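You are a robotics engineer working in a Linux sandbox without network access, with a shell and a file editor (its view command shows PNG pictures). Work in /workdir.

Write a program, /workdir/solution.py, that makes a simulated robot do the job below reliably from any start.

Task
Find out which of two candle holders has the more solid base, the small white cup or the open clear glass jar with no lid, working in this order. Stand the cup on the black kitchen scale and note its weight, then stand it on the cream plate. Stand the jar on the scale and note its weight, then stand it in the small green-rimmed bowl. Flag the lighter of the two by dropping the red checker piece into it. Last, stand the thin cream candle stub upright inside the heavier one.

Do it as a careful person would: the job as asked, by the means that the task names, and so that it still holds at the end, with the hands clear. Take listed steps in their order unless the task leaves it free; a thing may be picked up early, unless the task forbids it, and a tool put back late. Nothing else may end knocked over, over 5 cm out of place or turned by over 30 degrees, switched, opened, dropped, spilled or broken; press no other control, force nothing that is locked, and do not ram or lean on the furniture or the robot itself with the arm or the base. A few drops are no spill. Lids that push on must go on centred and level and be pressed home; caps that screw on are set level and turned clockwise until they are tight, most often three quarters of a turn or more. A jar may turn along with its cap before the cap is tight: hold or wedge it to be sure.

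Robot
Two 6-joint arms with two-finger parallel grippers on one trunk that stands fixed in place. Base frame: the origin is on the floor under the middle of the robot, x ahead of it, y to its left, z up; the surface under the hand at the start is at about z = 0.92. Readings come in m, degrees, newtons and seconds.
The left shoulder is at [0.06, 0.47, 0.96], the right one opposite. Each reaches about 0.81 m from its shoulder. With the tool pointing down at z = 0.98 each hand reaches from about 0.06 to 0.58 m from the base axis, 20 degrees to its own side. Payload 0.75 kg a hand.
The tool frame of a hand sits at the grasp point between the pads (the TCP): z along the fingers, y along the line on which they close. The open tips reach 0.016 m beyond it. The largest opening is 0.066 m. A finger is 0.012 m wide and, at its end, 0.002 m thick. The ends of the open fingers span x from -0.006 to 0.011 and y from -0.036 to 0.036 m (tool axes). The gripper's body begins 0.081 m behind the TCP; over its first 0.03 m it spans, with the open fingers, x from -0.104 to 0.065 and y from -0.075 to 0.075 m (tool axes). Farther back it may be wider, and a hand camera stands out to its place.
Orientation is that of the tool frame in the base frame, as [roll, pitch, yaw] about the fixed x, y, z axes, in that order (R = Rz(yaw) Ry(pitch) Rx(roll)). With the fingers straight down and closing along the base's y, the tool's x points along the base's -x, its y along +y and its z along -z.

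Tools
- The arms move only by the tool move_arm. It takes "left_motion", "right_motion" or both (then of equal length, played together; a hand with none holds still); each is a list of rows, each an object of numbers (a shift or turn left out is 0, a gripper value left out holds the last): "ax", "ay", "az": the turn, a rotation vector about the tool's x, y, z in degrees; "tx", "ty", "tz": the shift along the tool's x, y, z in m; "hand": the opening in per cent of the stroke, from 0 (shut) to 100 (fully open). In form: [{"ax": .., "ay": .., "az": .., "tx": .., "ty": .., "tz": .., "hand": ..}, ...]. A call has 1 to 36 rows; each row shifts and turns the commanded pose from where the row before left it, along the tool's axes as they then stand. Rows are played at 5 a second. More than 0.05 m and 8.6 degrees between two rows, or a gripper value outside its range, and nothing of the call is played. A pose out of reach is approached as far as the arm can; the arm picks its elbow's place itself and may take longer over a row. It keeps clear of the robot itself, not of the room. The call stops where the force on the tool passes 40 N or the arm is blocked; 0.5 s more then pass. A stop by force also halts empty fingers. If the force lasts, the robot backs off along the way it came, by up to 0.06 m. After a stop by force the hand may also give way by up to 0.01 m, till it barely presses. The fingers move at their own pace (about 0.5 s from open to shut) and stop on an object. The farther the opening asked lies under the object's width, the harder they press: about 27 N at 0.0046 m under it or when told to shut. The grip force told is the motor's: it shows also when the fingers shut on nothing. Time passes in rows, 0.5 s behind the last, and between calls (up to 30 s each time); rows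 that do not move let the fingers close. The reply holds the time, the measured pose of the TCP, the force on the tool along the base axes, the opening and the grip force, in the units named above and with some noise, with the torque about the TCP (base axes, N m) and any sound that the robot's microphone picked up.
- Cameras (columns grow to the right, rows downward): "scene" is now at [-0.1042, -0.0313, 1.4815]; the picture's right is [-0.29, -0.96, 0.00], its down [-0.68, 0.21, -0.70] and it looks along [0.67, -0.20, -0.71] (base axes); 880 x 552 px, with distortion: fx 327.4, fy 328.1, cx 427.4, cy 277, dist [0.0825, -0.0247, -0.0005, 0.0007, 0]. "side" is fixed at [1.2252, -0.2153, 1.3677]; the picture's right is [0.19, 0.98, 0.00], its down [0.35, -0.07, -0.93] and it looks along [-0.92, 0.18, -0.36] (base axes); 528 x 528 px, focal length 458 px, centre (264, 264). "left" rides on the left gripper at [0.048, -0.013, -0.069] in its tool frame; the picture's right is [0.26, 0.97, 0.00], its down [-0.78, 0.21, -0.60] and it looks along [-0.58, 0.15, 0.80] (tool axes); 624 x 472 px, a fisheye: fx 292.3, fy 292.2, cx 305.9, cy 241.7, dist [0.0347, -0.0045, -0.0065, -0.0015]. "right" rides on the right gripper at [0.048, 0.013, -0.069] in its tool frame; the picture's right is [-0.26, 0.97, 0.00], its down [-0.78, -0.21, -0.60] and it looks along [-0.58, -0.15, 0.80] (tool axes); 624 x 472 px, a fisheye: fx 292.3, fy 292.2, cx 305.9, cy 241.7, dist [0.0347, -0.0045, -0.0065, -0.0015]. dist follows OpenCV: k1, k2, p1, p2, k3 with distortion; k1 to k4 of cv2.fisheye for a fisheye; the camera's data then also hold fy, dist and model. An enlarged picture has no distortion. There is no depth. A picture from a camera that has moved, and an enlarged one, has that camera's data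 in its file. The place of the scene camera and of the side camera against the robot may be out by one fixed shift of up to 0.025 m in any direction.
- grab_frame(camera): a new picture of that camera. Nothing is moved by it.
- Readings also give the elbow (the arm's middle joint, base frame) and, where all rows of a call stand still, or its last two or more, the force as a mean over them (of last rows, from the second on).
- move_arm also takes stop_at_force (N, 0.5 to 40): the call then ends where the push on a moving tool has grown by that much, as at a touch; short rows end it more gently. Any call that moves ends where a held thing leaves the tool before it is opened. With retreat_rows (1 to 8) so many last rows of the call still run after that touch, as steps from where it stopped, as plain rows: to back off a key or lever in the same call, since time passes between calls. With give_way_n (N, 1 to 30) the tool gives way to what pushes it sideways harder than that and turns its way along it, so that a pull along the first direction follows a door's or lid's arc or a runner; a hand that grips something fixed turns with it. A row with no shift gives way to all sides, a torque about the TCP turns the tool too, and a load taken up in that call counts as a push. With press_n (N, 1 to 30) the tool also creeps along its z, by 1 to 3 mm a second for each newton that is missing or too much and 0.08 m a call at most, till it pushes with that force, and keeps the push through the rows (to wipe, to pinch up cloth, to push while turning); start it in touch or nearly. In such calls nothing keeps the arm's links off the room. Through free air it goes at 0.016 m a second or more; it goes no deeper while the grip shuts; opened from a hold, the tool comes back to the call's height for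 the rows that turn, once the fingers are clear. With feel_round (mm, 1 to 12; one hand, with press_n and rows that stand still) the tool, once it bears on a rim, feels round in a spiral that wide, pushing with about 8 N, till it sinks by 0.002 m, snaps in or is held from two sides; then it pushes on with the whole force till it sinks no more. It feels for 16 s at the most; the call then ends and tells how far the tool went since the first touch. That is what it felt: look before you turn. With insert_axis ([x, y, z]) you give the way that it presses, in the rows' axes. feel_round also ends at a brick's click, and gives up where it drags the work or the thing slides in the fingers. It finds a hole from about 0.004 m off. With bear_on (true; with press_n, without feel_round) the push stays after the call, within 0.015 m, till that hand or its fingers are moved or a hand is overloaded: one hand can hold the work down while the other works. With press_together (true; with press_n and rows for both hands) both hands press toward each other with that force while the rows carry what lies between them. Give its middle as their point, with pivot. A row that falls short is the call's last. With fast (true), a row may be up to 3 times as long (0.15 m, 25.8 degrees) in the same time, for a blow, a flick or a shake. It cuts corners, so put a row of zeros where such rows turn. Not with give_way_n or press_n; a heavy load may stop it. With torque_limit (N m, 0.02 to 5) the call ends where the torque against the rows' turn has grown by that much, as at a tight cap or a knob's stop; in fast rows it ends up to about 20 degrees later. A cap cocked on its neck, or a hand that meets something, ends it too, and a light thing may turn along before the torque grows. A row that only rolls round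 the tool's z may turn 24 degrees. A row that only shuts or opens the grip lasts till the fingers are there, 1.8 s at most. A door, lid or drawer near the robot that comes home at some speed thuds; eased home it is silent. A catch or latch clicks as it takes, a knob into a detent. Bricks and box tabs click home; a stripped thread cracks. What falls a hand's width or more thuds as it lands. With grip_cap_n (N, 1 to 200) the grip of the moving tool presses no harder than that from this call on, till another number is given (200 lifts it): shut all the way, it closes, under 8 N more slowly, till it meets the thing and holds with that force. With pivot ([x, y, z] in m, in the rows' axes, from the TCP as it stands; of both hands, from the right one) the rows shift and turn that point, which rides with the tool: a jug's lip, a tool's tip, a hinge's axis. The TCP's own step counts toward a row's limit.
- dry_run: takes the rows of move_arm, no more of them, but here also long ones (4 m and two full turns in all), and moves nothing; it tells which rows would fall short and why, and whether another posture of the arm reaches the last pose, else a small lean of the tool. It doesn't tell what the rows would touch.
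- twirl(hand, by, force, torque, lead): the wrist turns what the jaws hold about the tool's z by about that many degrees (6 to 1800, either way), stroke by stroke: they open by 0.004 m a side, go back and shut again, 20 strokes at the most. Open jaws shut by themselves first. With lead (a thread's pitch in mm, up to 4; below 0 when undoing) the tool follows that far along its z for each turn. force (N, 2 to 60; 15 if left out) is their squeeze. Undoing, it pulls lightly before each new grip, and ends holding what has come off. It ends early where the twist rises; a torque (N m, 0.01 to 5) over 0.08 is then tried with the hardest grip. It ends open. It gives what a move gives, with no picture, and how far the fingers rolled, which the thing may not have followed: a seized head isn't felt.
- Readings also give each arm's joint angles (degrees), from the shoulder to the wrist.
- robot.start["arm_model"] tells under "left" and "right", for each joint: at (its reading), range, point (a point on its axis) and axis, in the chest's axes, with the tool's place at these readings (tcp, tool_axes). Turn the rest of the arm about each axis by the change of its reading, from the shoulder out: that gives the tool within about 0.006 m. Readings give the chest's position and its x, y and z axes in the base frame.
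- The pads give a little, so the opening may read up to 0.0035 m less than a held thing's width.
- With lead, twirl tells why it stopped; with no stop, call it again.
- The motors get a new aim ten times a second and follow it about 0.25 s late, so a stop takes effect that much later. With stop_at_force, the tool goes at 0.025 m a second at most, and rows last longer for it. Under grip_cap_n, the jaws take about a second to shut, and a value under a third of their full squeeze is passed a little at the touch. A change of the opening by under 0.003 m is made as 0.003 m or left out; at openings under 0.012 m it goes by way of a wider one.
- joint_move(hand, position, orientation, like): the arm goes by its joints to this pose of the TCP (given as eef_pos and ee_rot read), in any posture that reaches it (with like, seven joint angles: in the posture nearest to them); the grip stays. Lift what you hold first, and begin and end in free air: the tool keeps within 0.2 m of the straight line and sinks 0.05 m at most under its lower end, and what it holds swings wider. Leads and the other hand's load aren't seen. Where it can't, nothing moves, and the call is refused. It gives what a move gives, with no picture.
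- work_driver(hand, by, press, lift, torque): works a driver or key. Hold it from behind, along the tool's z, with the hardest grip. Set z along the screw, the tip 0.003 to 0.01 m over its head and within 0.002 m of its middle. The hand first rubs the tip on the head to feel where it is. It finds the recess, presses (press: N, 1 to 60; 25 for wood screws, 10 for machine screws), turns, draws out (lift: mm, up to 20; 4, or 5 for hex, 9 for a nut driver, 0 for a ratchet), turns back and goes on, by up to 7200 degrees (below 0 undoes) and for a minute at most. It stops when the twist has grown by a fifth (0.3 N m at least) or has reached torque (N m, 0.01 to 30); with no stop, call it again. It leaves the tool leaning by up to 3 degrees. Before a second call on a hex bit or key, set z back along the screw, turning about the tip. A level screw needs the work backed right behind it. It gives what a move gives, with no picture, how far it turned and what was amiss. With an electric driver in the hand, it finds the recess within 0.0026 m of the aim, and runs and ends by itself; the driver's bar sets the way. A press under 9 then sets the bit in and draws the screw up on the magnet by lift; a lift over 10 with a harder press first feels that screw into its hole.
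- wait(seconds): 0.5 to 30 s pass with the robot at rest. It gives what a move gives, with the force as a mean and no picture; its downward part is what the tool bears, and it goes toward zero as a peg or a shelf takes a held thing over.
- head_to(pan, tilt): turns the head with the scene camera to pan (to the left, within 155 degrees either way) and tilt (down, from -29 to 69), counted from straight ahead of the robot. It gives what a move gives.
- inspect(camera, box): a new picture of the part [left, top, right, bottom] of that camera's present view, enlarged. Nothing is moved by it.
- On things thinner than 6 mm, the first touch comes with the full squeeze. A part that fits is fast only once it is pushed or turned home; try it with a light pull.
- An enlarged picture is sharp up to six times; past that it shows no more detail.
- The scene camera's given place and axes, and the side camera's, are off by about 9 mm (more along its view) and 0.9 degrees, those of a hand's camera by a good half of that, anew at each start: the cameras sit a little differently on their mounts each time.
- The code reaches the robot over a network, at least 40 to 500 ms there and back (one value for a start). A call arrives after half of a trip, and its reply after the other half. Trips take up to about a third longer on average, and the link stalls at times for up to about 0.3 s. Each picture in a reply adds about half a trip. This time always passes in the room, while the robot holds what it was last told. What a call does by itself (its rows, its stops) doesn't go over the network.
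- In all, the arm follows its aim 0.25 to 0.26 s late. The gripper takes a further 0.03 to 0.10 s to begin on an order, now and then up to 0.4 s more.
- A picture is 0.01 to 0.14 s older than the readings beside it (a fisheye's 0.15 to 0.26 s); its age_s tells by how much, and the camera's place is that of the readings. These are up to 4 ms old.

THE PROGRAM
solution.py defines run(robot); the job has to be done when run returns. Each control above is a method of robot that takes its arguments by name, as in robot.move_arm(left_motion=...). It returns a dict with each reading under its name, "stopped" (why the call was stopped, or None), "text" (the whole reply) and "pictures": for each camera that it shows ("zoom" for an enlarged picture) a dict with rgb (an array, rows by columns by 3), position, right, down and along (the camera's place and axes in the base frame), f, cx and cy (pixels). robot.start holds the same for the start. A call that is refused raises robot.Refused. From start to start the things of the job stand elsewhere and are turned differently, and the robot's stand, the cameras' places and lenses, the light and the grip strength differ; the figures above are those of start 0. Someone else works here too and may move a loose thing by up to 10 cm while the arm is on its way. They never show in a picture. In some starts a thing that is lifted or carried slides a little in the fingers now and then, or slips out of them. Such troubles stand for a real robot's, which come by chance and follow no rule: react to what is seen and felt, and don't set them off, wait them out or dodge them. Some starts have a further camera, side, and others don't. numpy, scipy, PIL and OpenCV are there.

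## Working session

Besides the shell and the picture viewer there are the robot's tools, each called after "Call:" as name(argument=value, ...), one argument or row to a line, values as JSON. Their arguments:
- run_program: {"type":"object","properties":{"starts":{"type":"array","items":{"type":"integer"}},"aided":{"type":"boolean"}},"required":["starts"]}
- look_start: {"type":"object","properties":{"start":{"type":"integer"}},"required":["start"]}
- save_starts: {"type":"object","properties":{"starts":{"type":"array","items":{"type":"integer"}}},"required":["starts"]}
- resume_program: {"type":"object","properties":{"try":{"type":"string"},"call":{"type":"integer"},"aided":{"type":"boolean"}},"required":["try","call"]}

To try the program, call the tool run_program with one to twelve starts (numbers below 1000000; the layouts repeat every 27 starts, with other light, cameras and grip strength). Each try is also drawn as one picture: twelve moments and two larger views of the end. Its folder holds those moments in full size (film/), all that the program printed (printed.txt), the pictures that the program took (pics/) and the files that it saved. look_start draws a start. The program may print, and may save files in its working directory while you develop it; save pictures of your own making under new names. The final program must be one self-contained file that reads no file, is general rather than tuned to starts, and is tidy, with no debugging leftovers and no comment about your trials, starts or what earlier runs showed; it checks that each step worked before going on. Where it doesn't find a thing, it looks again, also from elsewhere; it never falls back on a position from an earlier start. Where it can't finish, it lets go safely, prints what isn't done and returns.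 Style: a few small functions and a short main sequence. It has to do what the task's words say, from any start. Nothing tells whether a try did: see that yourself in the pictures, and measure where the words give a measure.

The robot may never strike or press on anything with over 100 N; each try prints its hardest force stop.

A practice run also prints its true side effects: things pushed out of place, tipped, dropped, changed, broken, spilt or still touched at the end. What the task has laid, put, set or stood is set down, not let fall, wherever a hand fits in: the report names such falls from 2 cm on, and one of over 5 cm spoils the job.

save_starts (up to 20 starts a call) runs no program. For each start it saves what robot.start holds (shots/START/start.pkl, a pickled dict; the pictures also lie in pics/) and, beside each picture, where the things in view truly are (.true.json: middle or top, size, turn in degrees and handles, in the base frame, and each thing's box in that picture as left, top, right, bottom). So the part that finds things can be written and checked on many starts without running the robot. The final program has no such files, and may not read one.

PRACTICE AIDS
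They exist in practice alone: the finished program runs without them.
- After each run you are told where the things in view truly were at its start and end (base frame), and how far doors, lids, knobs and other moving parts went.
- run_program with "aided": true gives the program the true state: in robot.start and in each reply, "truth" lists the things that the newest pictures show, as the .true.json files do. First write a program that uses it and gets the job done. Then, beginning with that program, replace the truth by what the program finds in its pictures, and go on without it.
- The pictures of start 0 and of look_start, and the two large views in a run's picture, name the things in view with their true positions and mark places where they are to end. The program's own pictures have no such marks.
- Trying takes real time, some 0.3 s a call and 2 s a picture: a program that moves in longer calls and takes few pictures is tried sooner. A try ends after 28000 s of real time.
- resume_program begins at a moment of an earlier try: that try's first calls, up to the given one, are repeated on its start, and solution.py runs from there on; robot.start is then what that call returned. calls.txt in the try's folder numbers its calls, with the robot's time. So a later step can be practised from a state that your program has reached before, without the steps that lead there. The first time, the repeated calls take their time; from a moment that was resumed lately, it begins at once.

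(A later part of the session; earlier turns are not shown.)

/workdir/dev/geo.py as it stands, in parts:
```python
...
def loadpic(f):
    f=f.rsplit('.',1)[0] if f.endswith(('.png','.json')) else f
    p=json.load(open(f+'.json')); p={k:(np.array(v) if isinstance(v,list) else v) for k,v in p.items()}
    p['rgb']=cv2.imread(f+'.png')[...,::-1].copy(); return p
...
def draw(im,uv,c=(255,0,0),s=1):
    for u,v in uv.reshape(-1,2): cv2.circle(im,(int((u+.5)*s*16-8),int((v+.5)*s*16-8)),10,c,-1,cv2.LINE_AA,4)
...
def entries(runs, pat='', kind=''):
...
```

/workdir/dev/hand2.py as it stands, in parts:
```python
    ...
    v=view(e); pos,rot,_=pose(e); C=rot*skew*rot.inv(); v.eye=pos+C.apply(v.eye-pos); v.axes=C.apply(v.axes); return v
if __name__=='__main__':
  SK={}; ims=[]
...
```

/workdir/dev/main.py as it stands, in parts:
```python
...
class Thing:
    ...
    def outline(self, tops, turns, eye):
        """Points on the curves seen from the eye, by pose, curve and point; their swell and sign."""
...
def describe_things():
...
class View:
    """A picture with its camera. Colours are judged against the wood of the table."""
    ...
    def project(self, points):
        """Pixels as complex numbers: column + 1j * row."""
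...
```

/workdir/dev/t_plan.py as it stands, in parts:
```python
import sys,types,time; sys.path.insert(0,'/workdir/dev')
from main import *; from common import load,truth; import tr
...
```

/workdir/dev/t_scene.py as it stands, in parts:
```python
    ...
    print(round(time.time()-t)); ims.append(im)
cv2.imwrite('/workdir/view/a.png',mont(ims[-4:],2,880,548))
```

View /workdir/runs/016_start3/film.png

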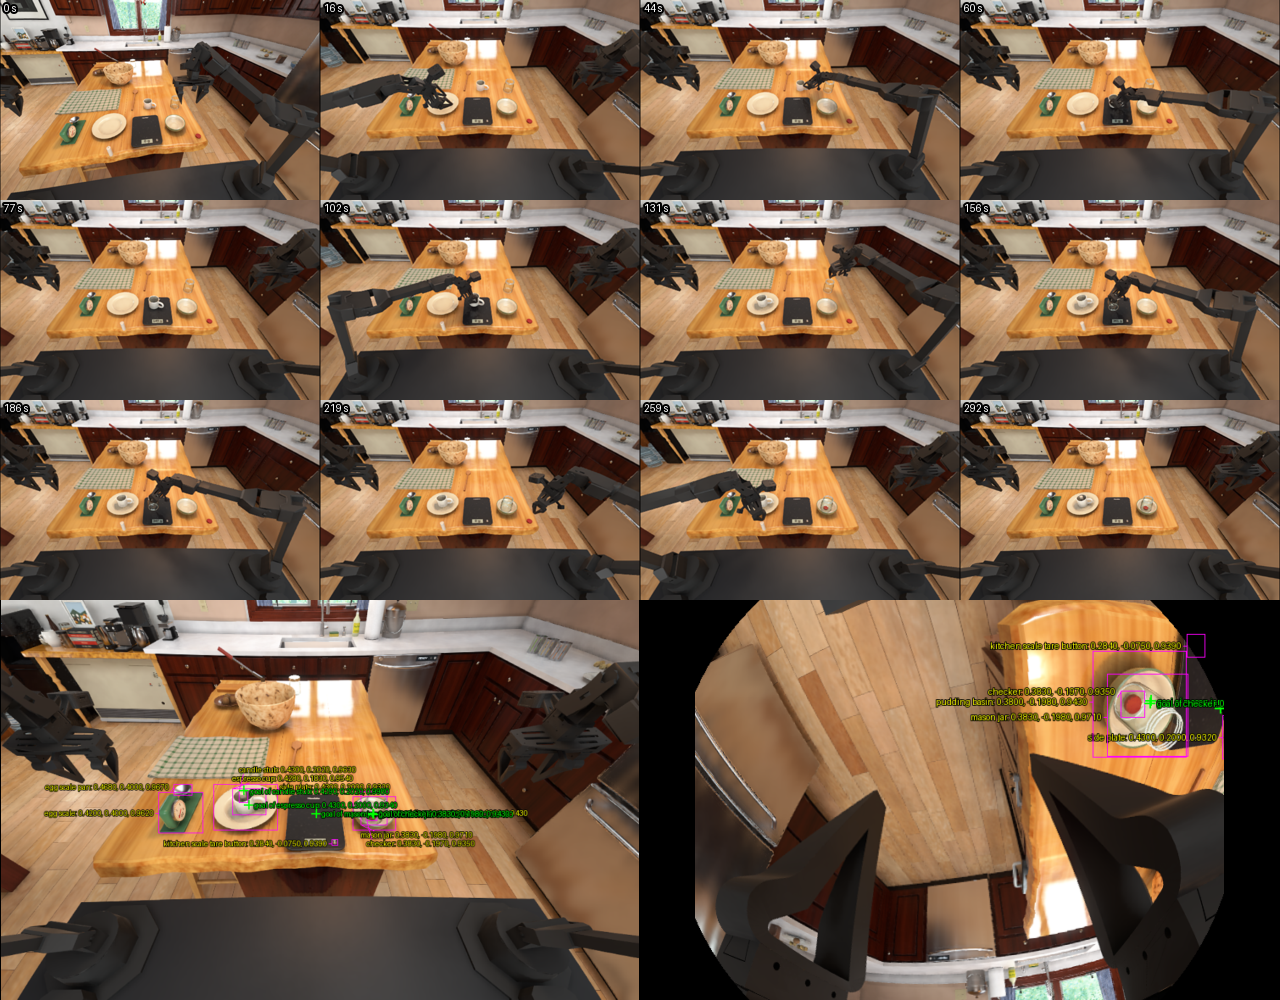

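```bash
cd /workdir; cut -c1-190 runs/016_start3/debug.txt | grep -v "scene" | head -230
```

```text
    mv 1 l 1.2 d [9.1 0.0 -35.5] err [0.1 0.3 -1.0] 0.6 F [9.4, -1.4, 10.6] w 0.066
  grip 2 100 0.066 0.0 shift [0.0 0.0 -0.2]
    mv 4 r 5.1 d [20.2 -265.7 -36.0] err [0.1 1.0 0.3] 0.8 F [9.8, 0.7, 10.5] w 0.066
  grip 5 100 0.066 0.0 shift [0.0 0.0 -0.2]
    mv 10 l 15.6 d [-22.6 -344.5 -50.8] err [-0.2 1.4 0.1] 0.1 F [-4.2, 8.2, -3.4] w 0.066
  find 11 scale [366.3 -24.1 916.6] d [-12.1 -12.4 -21.4] [4.5 1.7 0.4] m 0.65 TRUE [370.0 -20.0 938.0] tilt 0 yaw -90.0
align left cam [2.0 0.3 0.1] offset [7.0 27.2 0.0] [ 0.9 -4.7 -0.6]
    mv 12 l 19.7 d [15.7 315.6 51.9] err [1.1 -1.8 0.8] 0.5 F [-8.5, 0.2, -12.5] w 0.066
    mv 13 r 23.3 d [-25.7 322.1 -52.1] err [0.4 -1.1 0.0] 0.2 F [-5.4, -8.6, -6.0] w 0.066
  find 14 scale [383.3 -2.4 934.3] d [4.9 9.2 -3.7] [-4.8 -6.1  1. ] m 0.78 TRUE [370.0 -20.0 938.0] tilt 0 yaw -90.0
align right cam [7.2 1.7 -1.8] offset [11.4 -22.3 0.0] [-5.4 -0.4  5.6]
    mv 15 r 27.2 d [13.8 -299.7 52.0] err [0.6 1.8 0.1] 0.9 F [-7.3, -0.8, -10.4] w 0.066
CARRY 16 cup scale right (0, 0, -0.022) tilt 54 swing 12 handle -169 cost 0.88 skew [-5.4 -0.4  5.6]
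 pick
    mv 17 r 37.9 d [198.1 311.6 -90.1] err [-1.3 -2.0 -2.2] 0.7 F [-10.8, -6.7, -1.7] w 0.066
  find 18 cup [588.9 -54.5 977.3] d [-10.4 -16.9 -0.7] [1.2 1.4 0. ] m 0.58 TRUE [589.8 -46.1 978.0] tilt 0 yaw -120.0
  grip 19 100 0.066 0.2 shift [0.3 0.3 0.4]
    mv 20 r 41.9 d [45.0 51.5 -63.1] err [-1.3 0.8 -0.8] 0.7 F [-12.0, -8.4, 1.4] w 0.066
    mv 21 r 42.9 d [1.2 -0.9 0.0] err [0.0 1.5 -0.2] 0.1 F [-12.3, -7.7, -0.8] w 0.066
    mv 22 r 43.9 d [0.7 -0.6 0.0] err [1.4 0.7 0.5] 0.2 F [-14.1, -7.4, -0.1] w 0.066
    mv 23 r 44.8 d [-2.0 -1.5 0.5] err [1.1 0.3 -2.7] 0.2 F [16.0, 10.7, -0.8] w 0.066
    mv 24 r 45.8 d [-1.1 -0.3 2.7] err [0.9 -0.6 0.2] 0.4 F [15.0, 8.8, -2.2] w 0.066
  find 25 cup [592.5 -57.4 976.3] d [1.5 -1.0 -0.8] [-1.  1.  0.] m 0.50 TRUE [589.8 -46.1 978.0] tilt 0 yaw -120.0
    mv 26 r 48.0 d [24.7 31.2 -28.5] err [-0.0 -0.4 2.9] 0.3 F [-15.4, -11.3, -1.5] w 0.066
    mv 27 r 49.0 d [0.2 0.3 -2.9] err [-0.3 0.4 -0.5] 0.2 F [0.4, -0.1, 4.3] w 0.066
  find 28 cup [597.7 -56.3 977.1] d [4.7 0.6 -0.7] [-0.4  0.9  0. ] m 0.28 TRUE [589.8 -46.1 978.0] tilt 0 yaw -120.0
    mv 29 r 50.7 d [13.8 12.1 -10.7] err [0.5 0.2 -0.1] 0.1 F [-16.7, -12.1, -1.5] w 0.066
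  grip 30 0 0.062 33.4 shift [-0.1 0.5 0.0]
 travel
    mv 31 r 53.4 d [0.0 0.0 33.4] err [-1.5 0.9 -6.7] 1.1 F [-0.2, 0.6, -9.6] w 0.062
    mv 32 r 54.4 d [1.5 -0.9 6.7] err [0.9 -1.9 -0.8] 0.3 F [0.8, 0.5, -9.5] w 0.062
    mv 33 r 55.3 d [-1.5 1.1 0.0] err [0.7 -2.0 -0.0] 0.2 F [5.8, 3.6, -6.7] w 0.062
    mv 34 r 56.3 d [-1.4 1.1 0.0] err [0.0 -0.8 -0.3] 0.3 F [23.0, 14.6, -0.5] w 0.062
  find 35 cup [589.4 -65.5 1009.9] d [-7.1 -6.9 0.2] [12.3 -9.8  0. ] m 0.28 TRUE [587.8 -49.1 1010.0] tilt 1 yaw -120.0
    mv 36 r 59.6 d [-192.9 54.2 1.1] err [0.5 -0.4 0.0] 0.4 F [9.7, 16.1, -1.4] w 0.062
 lower
  find 37 cup [397.2 -10.3 1010.3] d [0.4 1.6 -0.7] [ 12.4 -10.6   0. ] m 0.24 TRUE [399.5 1.1 1010.0] tilt 2 yaw -119.0
    mv 38 r 60.9 d [-0.5 0.4 0.0] err [-0.7 0.6 0.0] 0.5 F [9.1, 14.1, -1.3] w 0.062
    mv 39 r 62.0 d [0.7 -0.6 -8.0] err [0.3 -0.4 2.8] 0.2 F [2.6, 0.9, 4.2] w 0.062
    mv 40 r 62.9 d [0.0 0.0 -2.5] err [-0.7 -0.8 -0.5] 0.2 F [1.0, 2.1, 5.7] w 0.062
    mv 41 r 63.9 d [0.7 0.8 -2.5] err [-0.4 -0.1 -1.1] 0.1 F [0.8, 1.2, 4.3] w 0.062
    mv 42 r 64.8 d [0.4 0.1 -2.5] err [0.0 0.5 1.7] 0.3 F [0.5, 1.5, 7.3] w 0.062
    mv 43 r 65.8 d [0.0 -0.5 -2.5] err [0.4 0.5 2.2] 0.6 F [0.2, 4.1, 7.1] w 0.062
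  touch True [0.4 0.5 -7.7]
 let_go
  grip 44 100 0.066 0.1 shift [0.7 -0.9 -2.6]
    mv 45 r 69.8 d [-38.3 -55.8 50.0] err [-1.6 0.8 -0.8] 0.6 F [5.6, 12.6, -3.2] w 0.066
  grip 46 100 0.066 0.1 shift [-0.1 -0.3 -0.1]
  find 47 cup [403.1 0.8 1001.0] d [6.8 12.3 5.0] [ 3.4 -1.8  0. ] m 0.51 TRUE [400.5 2.1 996.0] tilt 0 yaw -119.0
    mv 48 r 72.8 d [-43.4 -65.0 57.5] err [-0.2 -0.2 -1.5] 0.4 F [6.4, 11.1, 1.2] w 0.066
    mv 49 r 76.8 d [-6.0 -337.3 71.5] err [-1.2 0.0 3.6] 0.7 F [-8.1, 0.1, -10.1] w 0.066
text 149g
text 149g
CARRY 53 cup plate left (0, 0, -0.022) tilt 34 swing -12 handle -49 cost 0.56 skew [ 0.9 -4.7 -0.6]
 pick
    mv 54 l 89.5 d [70.1 -394.8 -90.8] err [1.9 1.7 0.4] 0.5 F [-11.0, 13.5, -5.3] w 0.066
  find 55 cup [405.8 28.7 993.3] d [-2.5 19.2 -2.7] [-4.   1.2  0. ] m 0.60 TRUE [400.5 2.1 996.0] tilt 0 yaw -119.0
  grip 56 100 0.066 0.0 shift [-0.2 -0.7 0.1]
    mv 57 l 92.8 d [10.4 -7.0 -49.2] err [0.3 -0.6 2.2] 0.3 F [1.5, -2.9, 7.2] w 0.066
    mv 58 l 93.7 d [-0.3 0.7 -2.2] err [-0.1 -0.8 0.6] 0.2 F [7.6, -9.9, 4.8] w 0.066
  find 59 cup [410.0 35.2 991.8] d [2.6 1.0 1.1] [-0.7  0.4  0. ] m 0.55 TRUE [400.5 2.1 996.0] tilt 0 yaw -119.0
    mv 60 l 95.7 d [11.6 -18.4 -28.7] err [-0.7 0.2 -1.9] 0.2 F [-10.8, 13.1, -2.1] w 0.066
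  find 61 cup [411.6 31.2 991.4] d [1.4 -4.3 -0.2] [ 1.1 -1.   0. ] m 0.43 TRUE [399.8 0.9 996.0] tilt 0 yaw -120.0
    mv 62 l 97.2 d [5.4 -12.2 -9.1] err [1.7 -0.9 0.4] 0.3 F [-11.9, 15.4, -3.8] w 0.066
    mv 63 l 98.1 d [-1.2 -0.5 0.0] err [0.7 -0.0 0.0] 0.3 F [3.4, -2.7, -2.0] w 0.066
  grip 64 0 0.0607 33.0 shift [-0.1 -0.6 -0.1]
 travel
    mv 65 l 100.7 d [0.0 0.0 25.4] err [-0.1 -0.3 -4.5] 0.5 F [0.2, 0.5, -10.9] w 0.0607
    mv 66 l 101.6 d [-0.1 0.2 4.5] err [-0.3 0.3 -0.1] 0.1 F [0.6, 0.3, -10.9] w 0.0607
  find 67 cup [410.3 30.7 1016.4] d [-1.0 -0.8 -0.4] [0.7 0.9 0. ] m 0.39 TRUE [398.5 0.1 1022.0] tilt 0 yaw -119.0
    mv 68 l 104.5 d [22.0 177.0 0.5] err [-1.7 -0.5 1.7] 0.4 F [13.4, -10.5, 1.2] w 0.0607
    mv 69 l 105.5 d [0.9 1.1 0.0] err [0.1 0.1 0.0] 0.3 F [10.2, -7.5, -0.6] w 0.0607
  find 70 plate [441.0 234.3 937.3] d [6.9 26.0 -6.7] [1.  2.8 0. ] m 0.38 TRUE [430.0 200.0 944.0] tilt 0 yaw -82.0
 lower
  find 71 cup [433.6 209.7 1018.2] d [0.1 0.7 -0.5] [-0.8  1.5  0. ] m 0.38 TRUE [421.3 177.5 1025.0] tilt 1 yaw -91.0
    mv 72 l 107.4 d [7.4 24.6 0.0] err [0.7 -0.8 1.6] 0.2 F [11.8, -8.7, 0.3] w 0.0607
    mv 73 l 109.0 d [-0.7 0.8 -36.5] err [0.3 0.6 0.8] 0.6 F [1.2, -0.5, 6.2] w 0.0607
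    mv 74 l 110.0 d [0.0 0.0 -2.5] err [-0.6 0.4 -2.0] 0.1 F [2.7, -1.3, 5.2] w 0.0607
    mv 75 l 110.9 d [0.6 -0.4 -2.5] err [0.2 0.2 0.7] 0.4 F [1.6, -1.9, 8.6] w 0.0607
    mv 76 l 111.9 d [-0.2 -0.2 -2.5] err [0.2 0.0 2.4] 0.5 F [-4.8, 1.3, 6.9] w 0.0607
    mv 77 l 112.8 d [-0.2 0.0 -2.5] err [0.5 -0.4 2.6] 0.5 F [-11.7, 7.7, 2.2] w 0.0607
  touch True [0.5 -0.4 -6.3]
 let_go
  grip 78 100 0.066 0.1 shift [-0.4 0.5 -6.5]
    mv 79 l 116.2 d [-29.5 23.6 50.0] err [-0.1 0.5 -0.8] 0.3 F [10.9, -7.5, 0.8] w 0.066
  grip 80 100 0.066 0.0 shift [-0.2 0.1 -0.2]
  find 81 cup [436.2 234.9 978.3] d [-4.8 0.6 2.1] [-0.4  0.9  0. ] m 0.48 TRUE [428.3 202.5 983.0] tilt 0 yaw -91.0
    mv 82 l 119.2 d [-46.3 37.4 77.9] err [-1.3 1.6 -1.9] 0.5 F [0.5, -2.2, -8.6] w 0.066
    mv 83 l 122.0 d [-51.8 169.3 71.9] err [-0.9 0.3 1.8] 0.4 F [-8.1, 0.0, -12.7] w 0.066
CARRY 84 jar scale right (0, 0, -0.012) tilt 30 swing 0 handle -27 cost 0.47 skew [-3.9 -2.5  3.7]
 pick
    mv 85 r 131.0 d [216.6 205.5 -73.6] err [-0.1 -2.1 0.5] 0.5 F [-13.1, -8.3, -6.2] w 0.066
  find 86 jar [582.5 -260.3 1014.0] d [6.3 -21.3 5.0] [ 2.2 -3.8  0. ] m 0.39 TRUE [564.0 -247.0 1008.5] tilt 0 yaw 78.0
  grip 87 100 0.066 0.0 shift [0.3 0.2 0.4]
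    mv 88 r 134.5 d [30.2 -7.8 -49.6] err [1.1 -0.4 0.7] 0.1 F [1.4, 1.2, 7.0] w 0.066
    mv 89 r 135.5 d [-0.4 0.8 0.0] err [-0.0 -1.0 -0.6] 0.1 F [3.2, 0.0, 6.1] w 0.066
    mv 90 r 136.4 d [-0.4 0.8 0.0] err [0.1 -0.1 -0.5] 0.0 F [-0.3, -0.8, 4.3] w 0.066
  find 91 jar [575.4 -262.9 1010.8] d [-1.9 0.4 0.5] [-0.1  0.2  0. ] m 0.47 TRUE [564.0 -247.0 1008.5] tilt 0 yaw 78.0
    mv 92 r 138.4 d [11.8 7.4 -23.1] err [0.2 0.7 -0.4] 0.1 F [-10.4, -4.7, -1.4] w 0.066
  find 93 jar [575.5 -262.5 1010.2] d [0.0 0.3 -0.6] [0.  0.1 0. ] m 0.45 TRUE [564.0 -247.0 1008.5] tilt 0 yaw 78.0
    mv 94 r 140.0 d [3.3 1.4 -6.2] err [-0.5 0.1 -0.8] 0.2 F [-12.6, -6.4, -2.3] w 0.066
  grip 95 0 0.0575 32.8 shift [1.3 0.7 -0.1]
 travel
    mv 96 r 143.1 d [0.0 0.0 58.7] err [-1.0 -0.3 -2.4] 0.3 F [-4.5, -2.4, -9.4] w 0.0575
  find 97 jar [575.6 -262.6 1067.8] d [1.2 -0.1 1.3] [0.2 0.2 0. ] m 0.41 TRUE [564.0 -246.0 1065.5] tilt 0 yaw 79.0
    mv 98 r 147.7 d [-178.4 249.4 1.2] err [1.7 0.3 0.5] 0.2 F [-9.4, -17.1, -9.4] w 0.0575
 lower
  find 99 jar [397.5 -12.6 1069.7] d [-0.1 -1.6 0.1] [0.6 0.1 0. ] m 0.42 TRUE [387.0 2.0 1070.5] tilt 0 yaw 108.0
    mv 100 r 149.3 d [-1.7 1.2 0.0] err [0.6 1.4 0.9] 0.1 F [-6.6, -12.6, -6.2] w 0.0575
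    mv 101 r 150.9 d [-0.6 -1.4 -36.6] err [0.3 0.8 -2.2] 0.2 F [12.7, 19.6, 3.0] w 0.0575
    mv 102 r 151.8 d [0.0 0.0 -2.5] err [0.1 0.3 2.4] 0.2 F [9.1, 14.0, 2.8] w 0.0575
    mv 103 r 152.8 d [-0.1 -0.3 -2.5] err [0.5 0.3 0.9] 0.2 F [-3.1, -6.1, -0.8] w 0.0575
    mv 104 r 153.8 d [-0.5 -0.3 -2.5] err [-0.2 -0.2 -0.8] 0.2 F [10.8, 17.7, 5.7] w 0.0575
    mv 105 r 154.7 d [0.2 0.2 -2.5] err [0.4 0.5 2.5] 0.7 F [-0.4, 0.0, 4.9] w 0.0575
    mv 106 r 155.7 d [-0.4 -0.5 -2.5] err [0.4 0.4 2.5] 0.6 F [-8.3, -13.6, -2.9] w 0.0575
  touch True [0.4 0.4 -5.0]
 let_go
  grip 107 100 0.066 0.0 shift [-1.0 -0.1 -4.7]
    mv 108 r 159.0 d [-17.6 -27.0 50.0] err [0.0 -0.1 -0.6] 0.2 F [9.5, 15.2, 4.4] w 0.066
  grip 109 100 0.066 0.0 shift [-0.1 -0.2 0.0]
  find 110 jar [396.7 -9.1 1026.2] d [0.8 2.3 -0.8] [0. 0. 0.] m 0.46 TRUE [387.0 4.0 1026.5] tilt 0 yaw 108.0
    mv 111 r 164.4 d [-64.9 -430.6 89.9] err [-1.0 1.8 2.7] 0.5 F [1.2, 2.0, -7.6] w 0.066
text 132g
text 132g
CARRY 115 jar bowl right (0, 0, -0.012) tilt 34 swing 0 handle -57 cost 0.47 skew [-3.7  1.5  3.4]
 pick
    mv 116 r 176.2 d [50.2 424.5 -55.1] err [0.4 -2.1 3.0] 0.2 F [-3.9, -8.2, -1.8] w 0.066
  find 117 jar [397.0 -6.7 1027.7] d [1.7 -19.3 0.7] [ 0.  -0.2  0. ] m 0.41 TRUE [387.0 4.0 1026.5] tilt 0 yaw 108.0
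  grip 118 100 0.066 0.0 shift [0.0 1.0 0.2]
    mv 119 r 179.8 d [21.7 14.1 -52.6] err [0.5 0.3 0.7] 0.2 F [0.2, 2.6, 6.6] w 0.066
  find 120 jar [395.6 -9.1 1026.7] d [-1.1 -2.3 -0.8] [-0.1  0.2  0. ] m 0.46 TRUE [387.0 4.0 1026.5] tilt 0 yaw 108.0
    mv 121 r 181.8 d [8.4 12.9 -25.4] err [0.5 -0.7 0.4] 0.1 F [-8.5, -11.8, -2.4] w 0.066
    mv 122 r 182.7 d [-0.7 0.4 0.0] err [0.5 0.7 0.5] 0.2 F [-6.5, -11.4, -2.2] w 0.066
  find 123 jar [395.5 -9.2 1027.0] d [-0.2 -0.2 0.2] [0.2 0.1 0. ] m 0.44 TRUE [387.0 4.0 1026.5] tilt 0 yaw 108.0
    mv 124 r 184.3 d [2.1 3.3 -6.8] err [0.1 0.2 -0.8] 0.2 F [-7.4, -9.0, -0.8] w 0.066
  grip 125 0 0.0575 33.0 shift [0.6 0.9 0.5]
 travel
    mv 126 r 187.3 d [0.0 0.0 42.1] err [0.0 0.6 -4.0] 0.3 F [-4.3, -4.5, -9.2] w 0.0575
  find 127 jar [396.7 -8.9 1065.2] d [1.2 -0.3 0.2] [0.1 0.4 0. ] m 0.42 TRUE [387.0 5.0 1065.5] tilt 0 yaw 108.0
    mv 128 r 190.7 d [-10.0 -179.8 3.7] err [-0.4 -0.2 -2.1] 0.6 F [8.4, 11.2, 3.9] w 0.0575
  find 129 bowl [391.8 -212.7 966.9] d [4.5 -23.1 1.9] [-0.6  0.7  0. ] m 0.35 TRUE [380.0 -198.0 965.5] tilt 0 yaw 26.0
 lower
  find 130 jar [387.7 -188.5 1066.4] d [0.8 1.2 -0.5] [-0.5  0.9  0. ] m 0.40 TRUE [375.0 -175.0 1065.5] tilt 1 yaw 94.0
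    mv 131 r 192.9 d [4.1 -24.2 0.0] err [0.1 0.2 0.3] 0.1 F [9.8, 10.7, 3.2] w 0.0575
    mv 132 r 194.7 d [-0.1 -0.2 -41.8] err [1.1 -0.4 0.8] 0.2 F [1.1, 1.4, 5.0] w 0.0575
    mv 133 r 195.7 d [-0.7 0.7 -0.0] err [0.2 -0.3 -0.3] 0.3 F [0.0, 0.0, 4.1] w 0.0575
    mv 134 r 196.6 d [0.0 0.0 -2.5] err [-0.1 -0.3 0.1] 0.1 F [1.1, 0.4, 5.5] w 0.0575
    mv 135 r 197.6 d [0.1 0.3 -2.5] err [-0.4 -0.2 -0.3] 0.1 F [1.0, 0.5, 5.7] w 0.0575
    mv 136 r 198.6 d [0.4 0.2 -2.5] err [0.4 -0.6 0.0] 0.5 F [0.8, 0.4, 7.6] w 0.0575
    mv 137 r 199.5 d [-0.4 0.6 -2.5] err [0.8 0.4 2.3] 0.4 F [-1.8, -0.9, 6.3] w 0.0575
    mv 138 r 200.5 d [-0.8 -0.4 -2.5] err [1.1 0.9 2.2] 0.7 F [2.1, 1.8, 15.2] w 0.0575
  touch True [1.1 0.9 -8.2]
 let_go
  grip 139 100 0.066 0.1 shift [-1.5 0.2 -4.9]
    mv 140 r 204.0 d [-26.6 -26.5 50.0] err [0.9 0.1 1.3] 0.4 F [0.4, 2.5, -8.0] w 0.066
  grip 141 100 0.066 0.1 shift [0.1 0.0 0.5]
  find 142 jar [394.2 -212.2 1016.3] d [2.4 0.6 -1.6] [-0.4  0.   0. ] m 0.41 TRUE [383.0 -198.0 1015.5] tilt 0 yaw 94.0
    mv 143 r 206.8 d [-13.8 -13.5 25.3] err [-0.0 0.4 -0.1] 0.1 F [1.7, 2.3, -8.1] w 0.066
    mv 144 r 209.9 d [-37.8 -215.3 70.1] err [-0.3 1.1 0.9] 0.2 F [-7.3, -0.4, -10.4] w 0.066
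CARRY 145 checker jar right (0, 0, -0.0035) tilt 10 swing -0 handle -39 cost 0.14 skew [-3.6  1.6  3.4]
 pick
    mv 146 r 218.8 d [-27.4 145.1 -90.9] err [-0.3 -1.0 -1.4] 0.2 F [-0.9, -1.0, 3.4] w 0.066
  find 147 checker [308.9 -335.6 928.9] d [6.7 -27.7 -0.1] [-0.3 -1.1  0. ] m 0.74 TRUE [293.0 -315.0 928.5] tilt 0 yaw -150.0
  grip 148 75 0.05 0.0 shift [-0.9 0.9 -0.8]
    mv 149 r 223.4 d [24.7 -14.2 -107.1] err [0.2 -2.1 0.2] 0.1 F [-1.3, 0.9, 6.7] w 0.05
    mv 150 r 224.4 d [-1.1 1.4 0.0] err [0.9 -1.6 -0.4] 0.0 F [1.4, 0.3, 2.5] w 0.05
    mv 151 r 225.3 d [-1.1 1.4 0.0] err [-0.5 1.0 -0.1] 0.1 F [3.4, 1.4, 2.1] w 0.05
    mv 152 r 226.3 d [0.7 -0.8 0.0] err [-0.9 0.8 -0.2] 0.0 F [-0.4, 0.5, 2.3] w 0.05
    mv 153 r 227.2 d [0.8 -0.9 0.0] err [0.0 -0.7 -0.1] 0.1 F [-1.1, 1.1, 2.0] w 0.05
  find 154 checker [308.0 -335.0 928.0] d [-0.9 0.6 -0.9] [-0.4  1.1  0. ] m 0.80 TRUE [293.0 -315.0 928.5] tilt 0 yaw -150.0
    mv 155 r 228.8 d [3.1 4.5 -20.1] err [-0.1 -0.2 -0.9] 0.1 F [1.6, -0.4, 7.2] w 0.05
  find 156 checker [307.8 -334.7 927.6] d [-0.3 0.3 -0.4] [1.1 0.9 0. ] m 0.79 TRUE [293.0 -315.0 928.5] tilt 0 yaw -150.0
    mv 157 r 230.0 d [0.1 0.7 -1.2] err [-0.4 0.0 -0.5] 0.1 F [1.2, -0.8, 5.4] w 0.05
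  grip 158 0 0.0283 33.2 shift [0.2 -0.1 -0.1]
 travel
    mv 159 r 234.3 d [0.0 0.0 112.4] err [0.0 1.0 -0.3] 0.2 F [0.8, 2.1, -8.6] w 0.028
    mv 160 r 236.9 d [84.6 143.7 0.3] err [-0.3 0.4 0.6] 0.2 F [-9.6, -11.1, -6.7] w 0.028
  find 161 jar [397.2 -214.3 1015.8] d [4.9 -24.4 -0.2] [-0.2 -0.1  0. ] m 0.26 TRUE [383.0 -198.0 1015.5] tilt 0 yaw 94.0
 lower
    mv 162 r 238.9 d [5.2 -24.7 0.0] err [-1.2 0.8 -0.6] 0.2 F [12.1, 11.8, 6.2] w 0.028
    mv 163 r 239.9 d [0.9 -1.0 -0.0] err [1.2 -1.0 -0.3] 0.1 F [10.0, 10.3, 4.5] w 0.028
    mv 164 r 240.8 d [-1.0 1.1 0.0] err [0.7 -1.3 -0.3] 0.0 F [11.1, 8.9, 3.7] w 0.028
    mv 165 r 241.8 d [-1.0 1.1 0.0] err [-0.2 0.0 -0.1] 0.1 F [12.4, 10.8, 5.6] w 0.028
    mv 166 r 243.2 d [0.6 0.3 -21.3] err [-0.6 0.1 -0.4] 0.2 F [1.4, 1.0, 6.5] w 0.028
 let_go
  grip 167 53 0.035 0.0 shift [0.3 0.3 -0.3]
    mv 168 r 246.3 d [-7.0 -7.2 50.0] err [0.3 0.2 0.6] 0.0 F [0.8, 1.2, -8.1] w 0.035
  grip 169 100 0.066 0.0 shift [0.1 0.0 1.3]
  find 170 checker [399.2 -214.6 935.6] d [2.0 -0.4 -4.1] [-0.   3.4  0. ] m 0.24 TRUE [383.0 -197.0 939.5] tilt 0 yaw -143.0
    mv 171 r 250.8 d [-80.3 -249.1 81.1] err [-0.6 1.2 0.8] 0.2 F [1.3, 1.2, -7.1] w 0.066
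CARRY 172 candle cup left (0, 0, -0.014) tilt 10 swing -0 handle 61 cost 0.14 skew [-0.8 -1.7  0.5]
 pick
    mv 173 l 259.4 d [-66.8 -284.5 -91.8] err [0.9 0.8 0.6] 0.6 F [-6.3, 11.4, -6.4] w 0.066
  find 174 candle [248.7 197.6 983.0] d [-1.9 26.6 0.0] [-0.8  1.1  0. ] m 0.40 TRUE [245.0 163.0 983.5] tilt 0 yaw 67.0
  grip 175 70 0.046 0.1 shift [-0.3 -2.1 0.4]
    mv 176 l 262.9 d [2.8 18.4 -56.3] err [1.8 0.1 0.6] 0.3 F [6.7, -12.1, 4.8] w 0.046
    mv 177 l 263.8 d [-1.4 -0.8 0.0] err [1.3 0.9 -0.3] 0.0 F [6.7, -11.4, 4.1] w 0.046
    mv 178 l 264.8 d [-1.4 -0.8 0.0] err [0.3 0.4 0.0] 0.0 F [6.0, -8.2, 2.8] w 0.046
  find 179 candle [250.1 199.2 983.0] d [1.4 1.7 0.0] [-1.1  1.   0. ] m 0.53 TRUE [245.0 163.0 983.5] tilt 0 yaw 67.0
    mv 180 l 266.5 d [3.2 -2.4 -25.3] err [-1.5 0.4 -0.2] 0.3 F [0.3, -2.4, 6.7] w 0.046
    mv 181 l 267.5 d [1.0 0.5 0.0] err [-0.3 -0.3 -1.1] 0.2 F [-2.7, 2.2, 3.2] w 0.046
  find 182 candle [251.1 199.9 983.0] d [1.0 0.7 0.0] [-1.1  0.7  0. ] m 0.57 TRUE [245.0 163.0 983.5] tilt 0 yaw 67.0
    mv 183 l 268.7 d [2.5 -1.1 -5.7] err [-0.3 0.2 -3.3] 0.5 F [-1.4, 0.3, 2.6] w 0.046
    mv 184 l 269.7 d [0.2 -0.3 3.3] err [0.0 0.0 -0.2] 0.1 F [-1.6, 2.8, -7.6] w 0.046
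  grip 185 0 0.0175 32.8 shift [0.2 -0.1 0.3]
 travel
    mv 186 l 273.2 d [0.0 0.0 78.0] err [0.3 0.3 -1.1] 0.2 F [1.4, 2.1, -8.6] w 0.0175
    mv 187 l 276.0 d [184.3 11.1 1.1] err [0.6 0.8 -1.1] 0.5 F [-15.9, 11.2, -9.2] w 0.0175
  find 188 cup [433.2 232.8 982.9] d [-2.4 21.6 -0.1] [-0.6  0.6  0. ] m 0.67 TRUE [428.3 202.5 983.0] tilt 0 yaw -91.0
 lower
    mv 189 l 277.7 d [-2.2 21.7 0.0] err [-0.2 0.4 -0.4] 0.1 F [16.5, -12.9, 6.9] w 0.0175
    mv 190 l 279.6 d [0.2 -0.4 -58.4] err [-0.2 0.7 0.3] 0.3 F [2.3, -2.8, 6.0] w 0.0175
    mv 191 l 280.6 d [0.0 0.0 -2.5] err [0.1 0.2 -3.6] 0.3 F [-5.0, 3.3, -0.1] w 0.0175
    mv 192 l 281.5 d [-0.1 -0.2 -2.5] err [-0.1 0.3 1.5] 0.3 F [15.1, -10.0, 5.7] w 0.0175
    mv 193 l 282.5 d [0.1 -0.3 -2.5] err [-0.1 0.3 2.7] 0.3 F [-3.9, 2.3, 7.3] w 0.0175
  touch True [-0.1 0.3 -6.9]
 let_go
  grip 194 46 0.0305 0.1 shift [0.0 -0.1 -4.7]
    mv 195 l 285.8 d [-8.3 4.8 50.0] err [0.4 0.0 -0.9] 0.2 F [0.3, 0.8, -8.6] w 0.0305
  grip 196 100 0.0655 0.0 shift [0.1 0.2 0.4]
  find 197 candle [434.7 233.8 993.5] d [0.7 0.1 -0.6] [-3.4 -3.2  0. ] m 0.40 TRUE [430.0 202.0 994.5] tilt 0 yaw 90.0
    mv 198 l 289.5 d [-8.3 4.7 50.9] err [-0.1 -0.8 1.4] 0.2 F [-0.6, 0.3, -8.9] w 0.0655
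    mv 199 l 292.1 d [-107.8 226.7 68.6] err [0.5 -2.1 0.7] 0.5 F [10.4, -0.9, 7.8] w 0.0655
```

```bash
cd /workdir; cat dev/geo.py | head -60; ls runs/016_start3 runs/016_start3/pics | head -30; grep scene runs/016_start3/debug.txt | cut -c1-150 | head -40
```

```text
import json, numpy as np, cv2
from scipy.spatial.transform import Rotation as Rot
from scipy import ndimage
def loadpic(f):
    f=f.rsplit('.',1)[0] if f.endswith(('.png','.json')) else f
    p=json.load(open(f+'.json')); p={k:(np.array(v) if isinstance(v,list) else v) for k,v in p.items()}
    p['rgb']=cv2.imread(f+'.png')[...,::-1].copy(); return p
def project(p,P):
    X=(P-p['position'])@np.array([p['right'],p['down'],p['along']]).T
    x,y,z=X[...,0],X[...,1],X[...,2]; r=np.hypot(x,y)+1e-9
    if p.get('model')=='fisheye':
        t=np.arctan2(r,z); k=p['dist']; g=t*(1+t*t*(k[0]+t*t*(k[1]+t*t*(k[2]+t*t*k[3]))))/r
    elif p.get('model')=='radial':
        t=r/z; k=p['dist']; g=(1+t*t*(k[0]+t*t*k[1]))/z
    else: g=1/z
    return np.stack([p['cx']+p['f']*x*g,p['cy']+p.get('fy',p['f'])*y*g],-1)
def ring(r,h,n=90):
    a=np.linspace(0,2*np.pi,n,endpoint=False); return np.stack([r*np.cos(a),r*np.sin(a),h+0*a],-1)
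def draw(im,uv,c=(255,0,0),s=1):
    for u,v in uv.reshape(-1,2): cv2.circle(im,(int((u+.5)*s*16-8),int((v+.5)*s*16-8)),10,c,-1,cv2.LINE_AA,4)
import glob, pickle, re, os
def entries(runs, pat='', kind=''):
    for r in sorted(sum([glob.glob(f'/workdir/runs/{x}') for x in runs.split(',')],[])):
        if not os.path.exists(r+'/log.pkl'): continue
        files=sorted((f for f in glob.glob(r+'/pics/*.png') if not os.path.basename(f).startswith('000')),key=lambda f:int(os.path.basename(f).split('_')[0]))
        es=[e for e in pickle.load(open(r+'/log.pkl','rb')) if e['pics']]
        if len(es)!=len(files): print('count mismatch',r,len(es),len(files))
        for e,f in zip(es,files):
            if re.search(pat,e['tag']) and re.search(kind,e['args']['camera']+' '+e['pics'][0]):
                yield dict(e,file=f,run=os.path.basename(r),cam=e['args']['camera'])
runs/016_start3:
calls.txt
debug.txt
film
film.png
log.pkl
pics
printed.txt
solution.py

runs/016_start3/pics:
000_left.json
000_left.png
000_right.json
000_right.png
000_scene.json
000_scene.png
000_side.json
000_side.png
003_left.json
003_left.png
007_right.json
007_right.png
009_scene.json
009_scene.png
010_zoom.json
010_zoom.png
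013_left.json
013_left.png
017_right.json
  scene 9 scale [378.4 -11.6 930.0] d [-111.6 58.4 -8.0] [0.  0.  0.2] m 0.76 TRUE [370.0 -20.0 938.0] tilt 0 yaw -90.0
  scene 9 plate [429.3 206.4 948.9] d [-60.7 276.4 4.9] [0. 0. 0.] m 0.81 TRUE [430.0 200.0 944.0] tilt 0 yaw -82.0
  scene 9 bowl [377.0 -185.6 976.2] d [-113.0 -115.6 11.2] [0. 0. 0.] m 0.49 TRUE [380.0 -198.0 965.5] tilt 0 yaw 26.0
  scene 9 jar [575.0 -238.7 1009.8] d [85.0 -168.7 0.8] [0. 0. 0.] m 0.31 TRUE [564.0 -247.0 1008.5] tilt 0 yaw 78.0
  scene 9 cup [611.6 -38.1 969.0] d [121.6 31.9 -9.0] [0. 0. 0.] m 0.49 TRUE [589.8 -46.1 978.0] tilt 0 yaw -120.0
  scene 9 checker [305.1 -310.1 925.0] d [-184.9 -240.1 -4.0] [0. 0. 0.] m 0.78 TRUE [293.0 -315.0 928.5] tilt 0 yaw -150.0
  scene 9 candle [253.2 172.3 979.4] d [-236.8 242.3 -3.6] [0. 0. 0.] m 0.52 TRUE [245.0 163.0 983.5] tilt 0 yaw 67.0
  scene 16 scale [378.4 -11.6 938.0] d [-111.6 58.4 -0.0] [0.  0.  0.2] m 0.75 TRUE [370.0 -20.0 938.0] tilt 0 yaw -90.0
  scene 16 scale [378.4 -11.6 938.0] d [0.0 0.0 -0.0] [0.  0.  0.2] m 0.75 TRUE [370.0 -20.0 938.0] tilt 0 yaw -90.0
  scene 16 plate [429.1 206.2 949.1] d [-60.9 276.2 5.1] [0. 0. 0.] m 0.81 TRUE [430.0 200.0 944.0] tilt 0 yaw -82.0
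  scene 16 plate [429.2 206.3 949.0] d [-4.9 -1.9 5.0] [0. 0. 0.] m 0.81 TRUE [430.0 200.0 944.0] tilt 0 yaw -82.0
  scene 16 bowl [376.9 -185.5 976.4] d [-113.1 -115.5 11.4] [0. 0. 0.] m 0.48 TRUE [380.0 -198.0 965.5] tilt 0 yaw 26.0
  scene 16 bowl [376.9 -185.5 976.3] d [-10.4 4.1 11.3] [0. 0. 0.] m 0.49 TRUE [380.0 -198.0 965.5] tilt 0 yaw 26.0
  scene 16 jar [573.8 -238.2 1010.8] d [83.8 -168.2 1.8] [0. 0. 0.] m 0.31 TRUE [564.0 -247.0 1008.5] tilt 0 yaw 78.0
  scene 16 jar [574.6 -238.5 1010.1] d [-1.5 0.6 1.1] [0. 0. 0.] m 0.31 TRUE [564.0 -247.0 1008.5] tilt 0 yaw 78.0
  scene 16 cup [611.8 -38.2 968.8] d [121.8 31.8 -9.2] [0. 0. 0.] m 0.49 TRUE [589.8 -46.1 978.0] tilt 0 yaw -120.0
  scene 16 cup [611.9 -38.2 968.7] d [12.6 -0.7 -9.3] [0. 0. 0.] m 0.49 TRUE [589.8 -46.1 978.0] tilt 0 yaw -120.0
  scene 16 checker [304.1 -309.4 926.4] d [-185.9 -239.4 -2.6] [0. 0. 0.] m 0.79 TRUE [293.0 -315.0 928.5] tilt 0 yaw -150.0
  scene 16 checker [304.7 -309.8 925.6] d [2.5 -1.9 -3.4] [0. 0. 0.] m 0.79 TRUE [293.0 -315.0 928.5] tilt 0 yaw -150.0
  scene 16 candle [251.5 171.4 981.9] d [-238.5 241.4 -1.1] [0. 0. 0.] m 0.51 TRUE [245.0 163.0 983.5] tilt 0 yaw 67.0
  scene 16 candle [254.1 172.8 977.9] d [3.4 1.7 -5.1] [0. 0. 0.] m 0.51 TRUE [245.0 163.0 983.5] tilt 0 yaw 67.0
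  scene 53 scale [376.1 -11.3 940.0] d [-113.9 58.7 2.0] [0.  0.  0.2] m 0.67 TRUE [370.0 -20.0 938.0] tilt 0 yaw -90.0
  scene 53 scale [376.1 -11.3 940.0] d [-2.3 0.3 2.0] [0.  0.  0.3] m 0.67 TRUE [370.0 -20.0 938.0] tilt 0 yaw -90.0
  scene 53 plate [429.4 206.4 948.7] d [-60.6 276.4 4.7] [0. 0. 0.] m 0.81 TRUE [430.0 200.0 944.0] tilt 0 yaw -82.0
  scene 53 plate [429.2 206.3 949.0] d [-4.9 -1.9 5.0] [0. 0. 0.] m 0.81 TRUE [430.0 200.0 944.0] tilt 0 yaw -82.0
  scene 53 bowl [379.4 -186.7 973.2] d [-110.6 -116.7 8.2] [0. 0. 0.] m 0.48 TRUE [380.0 -198.0 965.5] tilt 0 yaw 26.0
  scene 53 bowl [376.9 -185.5 976.3] d [-10.5 4.1 11.3] [0. 0. 0.] m 0.48 TRUE [380.0 -198.0 965.5] tilt 0 yaw 26.0
  scene 53 jar [573.8 -238.1 1010.8] d [83.8 -168.1 1.8] [0. 0. 0.] m 0.31 TRUE [564.0 -247.0 1008.5] tilt 0 yaw 78.0
  scene 53 jar [573.8 -238.2 1010.8] d [-2.3 0.9 1.8] [0. 0. 0.] m 0.31 TRUE [564.0 -247.0 1008.5] tilt 0 yaw 78.0
  scene 53 cup [419.1 10.3 986.0] d [-70.9 80.3 8.0] [0. 0. 0.] m 0.48 TRUE [400.5 2.1 996.0] tilt 0 yaw -119.0
  scene 53 cup [411.7 9.6 992.6] d [8.6 8.8 -8.4] [0. 0. 0.] m 0.50 TRUE [400.5 2.1 996.0] tilt 0 yaw -119.0
  scene 53 checker [304.0 -309.3 926.5] d [-186.0 -239.3 -2.5] [0. 0. 0.] m 0.78 TRUE [293.0 -315.0 928.5] tilt 0 yaw -150.0
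  scene 53 checker [304.7 -309.8 925.6] d [2.4 -1.9 -3.4] [0. 0. 0.] m 0.78 TRUE [293.0 -315.0 928.5] tilt 0 yaw -150.0
  scene 53 candle [254.0 172.6 978.2] d [-236.0 242.6 -4.8] [0. 0. 0.] m 0.52 TRUE [245.0 163.0 983.5] tilt 0 yaw 67.0
  scene 53 candle [253.8 172.6 978.5] d [3.2 1.6 -4.5] [0. 0. 0.] m 0.52 TRUE [245.0 163.0 983.5] tilt 0 yaw 67.0
  scene 84 scale [376.4 -11.3 939.7] d [-113.6 58.7 1.7] [0.  0.  0.2] m 0.75 TRUE [370.0 -20.0 938.0] tilt 0 yaw -90.0
  scene 84 scale [376.5 -11.4 939.6] d [-1.3 -0.1 1.6] [0.  0.  0.2] m 0.75 TRUE [370.0 -20.0 938.0] tilt 0 yaw -90.0
  scene 84 plate [429.6 206.6 948.4] d [-60.4 276.6 4.4] [0. 0. 0.] m 0.82 TRUE [430.0 200.0 944.0] tilt 0 yaw -82.0
  scene 84 plate [434.2 209.3 943.6] d [-6.8 -25.0 6.3] [0. 0. 0.] m 0.75 TRUE [430.0 200.0 944.0] tilt 0 yaw -82.0
  scene 84 bowl [376.9 -185.5 976.4] d [-113.1 -115.5 11.4] [0. 0. 0.] m 0.48 TRUE [380.0 -198.0 965.5] tilt 0 yaw 26.0
```

```bash
cd /workdir
cat > dev/ov.py <<'E'
import sys, numpy as np, cv2
sys.path.insert(0,'/workdir/dev')
import geo, main as M
from scipy.spatial.transform import Rotation as R
TH={t.name:t for t in M.describe_things()}
def mkview(e,f=None):
    p=geo.loadpic(e['file']); v=M.View(p)
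    if f is not None: v.eye=f['eye']; v.axes=f['axes']
    return v
def drawfit(im,v,name,top,turn,s,c=(255,0,0)):
    P=TH[name].outline(top[None],turn.as_matrix()[None],v.eye)[0]
    u=v.project(P); geo.draw(im,np.stack([u.real,u.imag],-1),c,s)
def tile(ims,cols,out='/workdir/view/a.png'):
    h=max(i.shape[0] for i in ims); w=max(i.shape[1] for i in ims)
    rows=(len(ims)+cols-1)//cols; o=np.zeros((rows*h,cols*w,3),np.uint8)
    for k,i in enumerate(ims): o[k//cols*h:k//cols*h+i.shape[0],k%cols*w:k%cols*w+i.shape[1]]=i
    cv2.imwrite(out,o[...,::-1])
def render(e,W):
    v=mkview(e); s=W/v.picture['rgb'].shape[1]
    im=cv2.resize(v.picture['rgb'],None,fx=s,fy=s,interpolation=cv2.INTER_AREA if s<1 else cv2.INTER_CUBIC)
    for f in e['finds']:
        v.eye=f['eye']; v.axes=f['axes']; drawfit(im,v,f['name'],f['top'],R.from_rotvec(f['turn']),s)
    if e['cam']!='scene': im=np.ascontiguousarray(im[::-1,::-1])
    cv2.putText(im,f"{e['run'][4:]} {e['n']} {e['tag']} "+(' '.join('%.2f'%f['match'] for f in e['finds'][:2])),(4,14),0,.45,(0,255,255),1,cv2.LINE_AA)
    return im
if __name__=='__main__':
    ims=[]
    args=[a for a in sys.argv[1:] if ':' in a]; rest=[a for a in sys.argv[1:] if ':' not in a]
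    cols=int(rest[0]) if rest else 2; W=int(rest[1]) if len(rest)>1 else 624
    for a in args:
        run,ns=a.split(':'); ns=[int(n) for n in ns.split(',')]
        ims+=[render(e,W) for e in geo.entries(run) if e['n'] in ns]
    tile(ims,cols)
E
export OMP_NUM_THREADS=1; python dev/ov.py 016_start3:11,14,25,28,35,47 2 624
```

```text
(no output)
```

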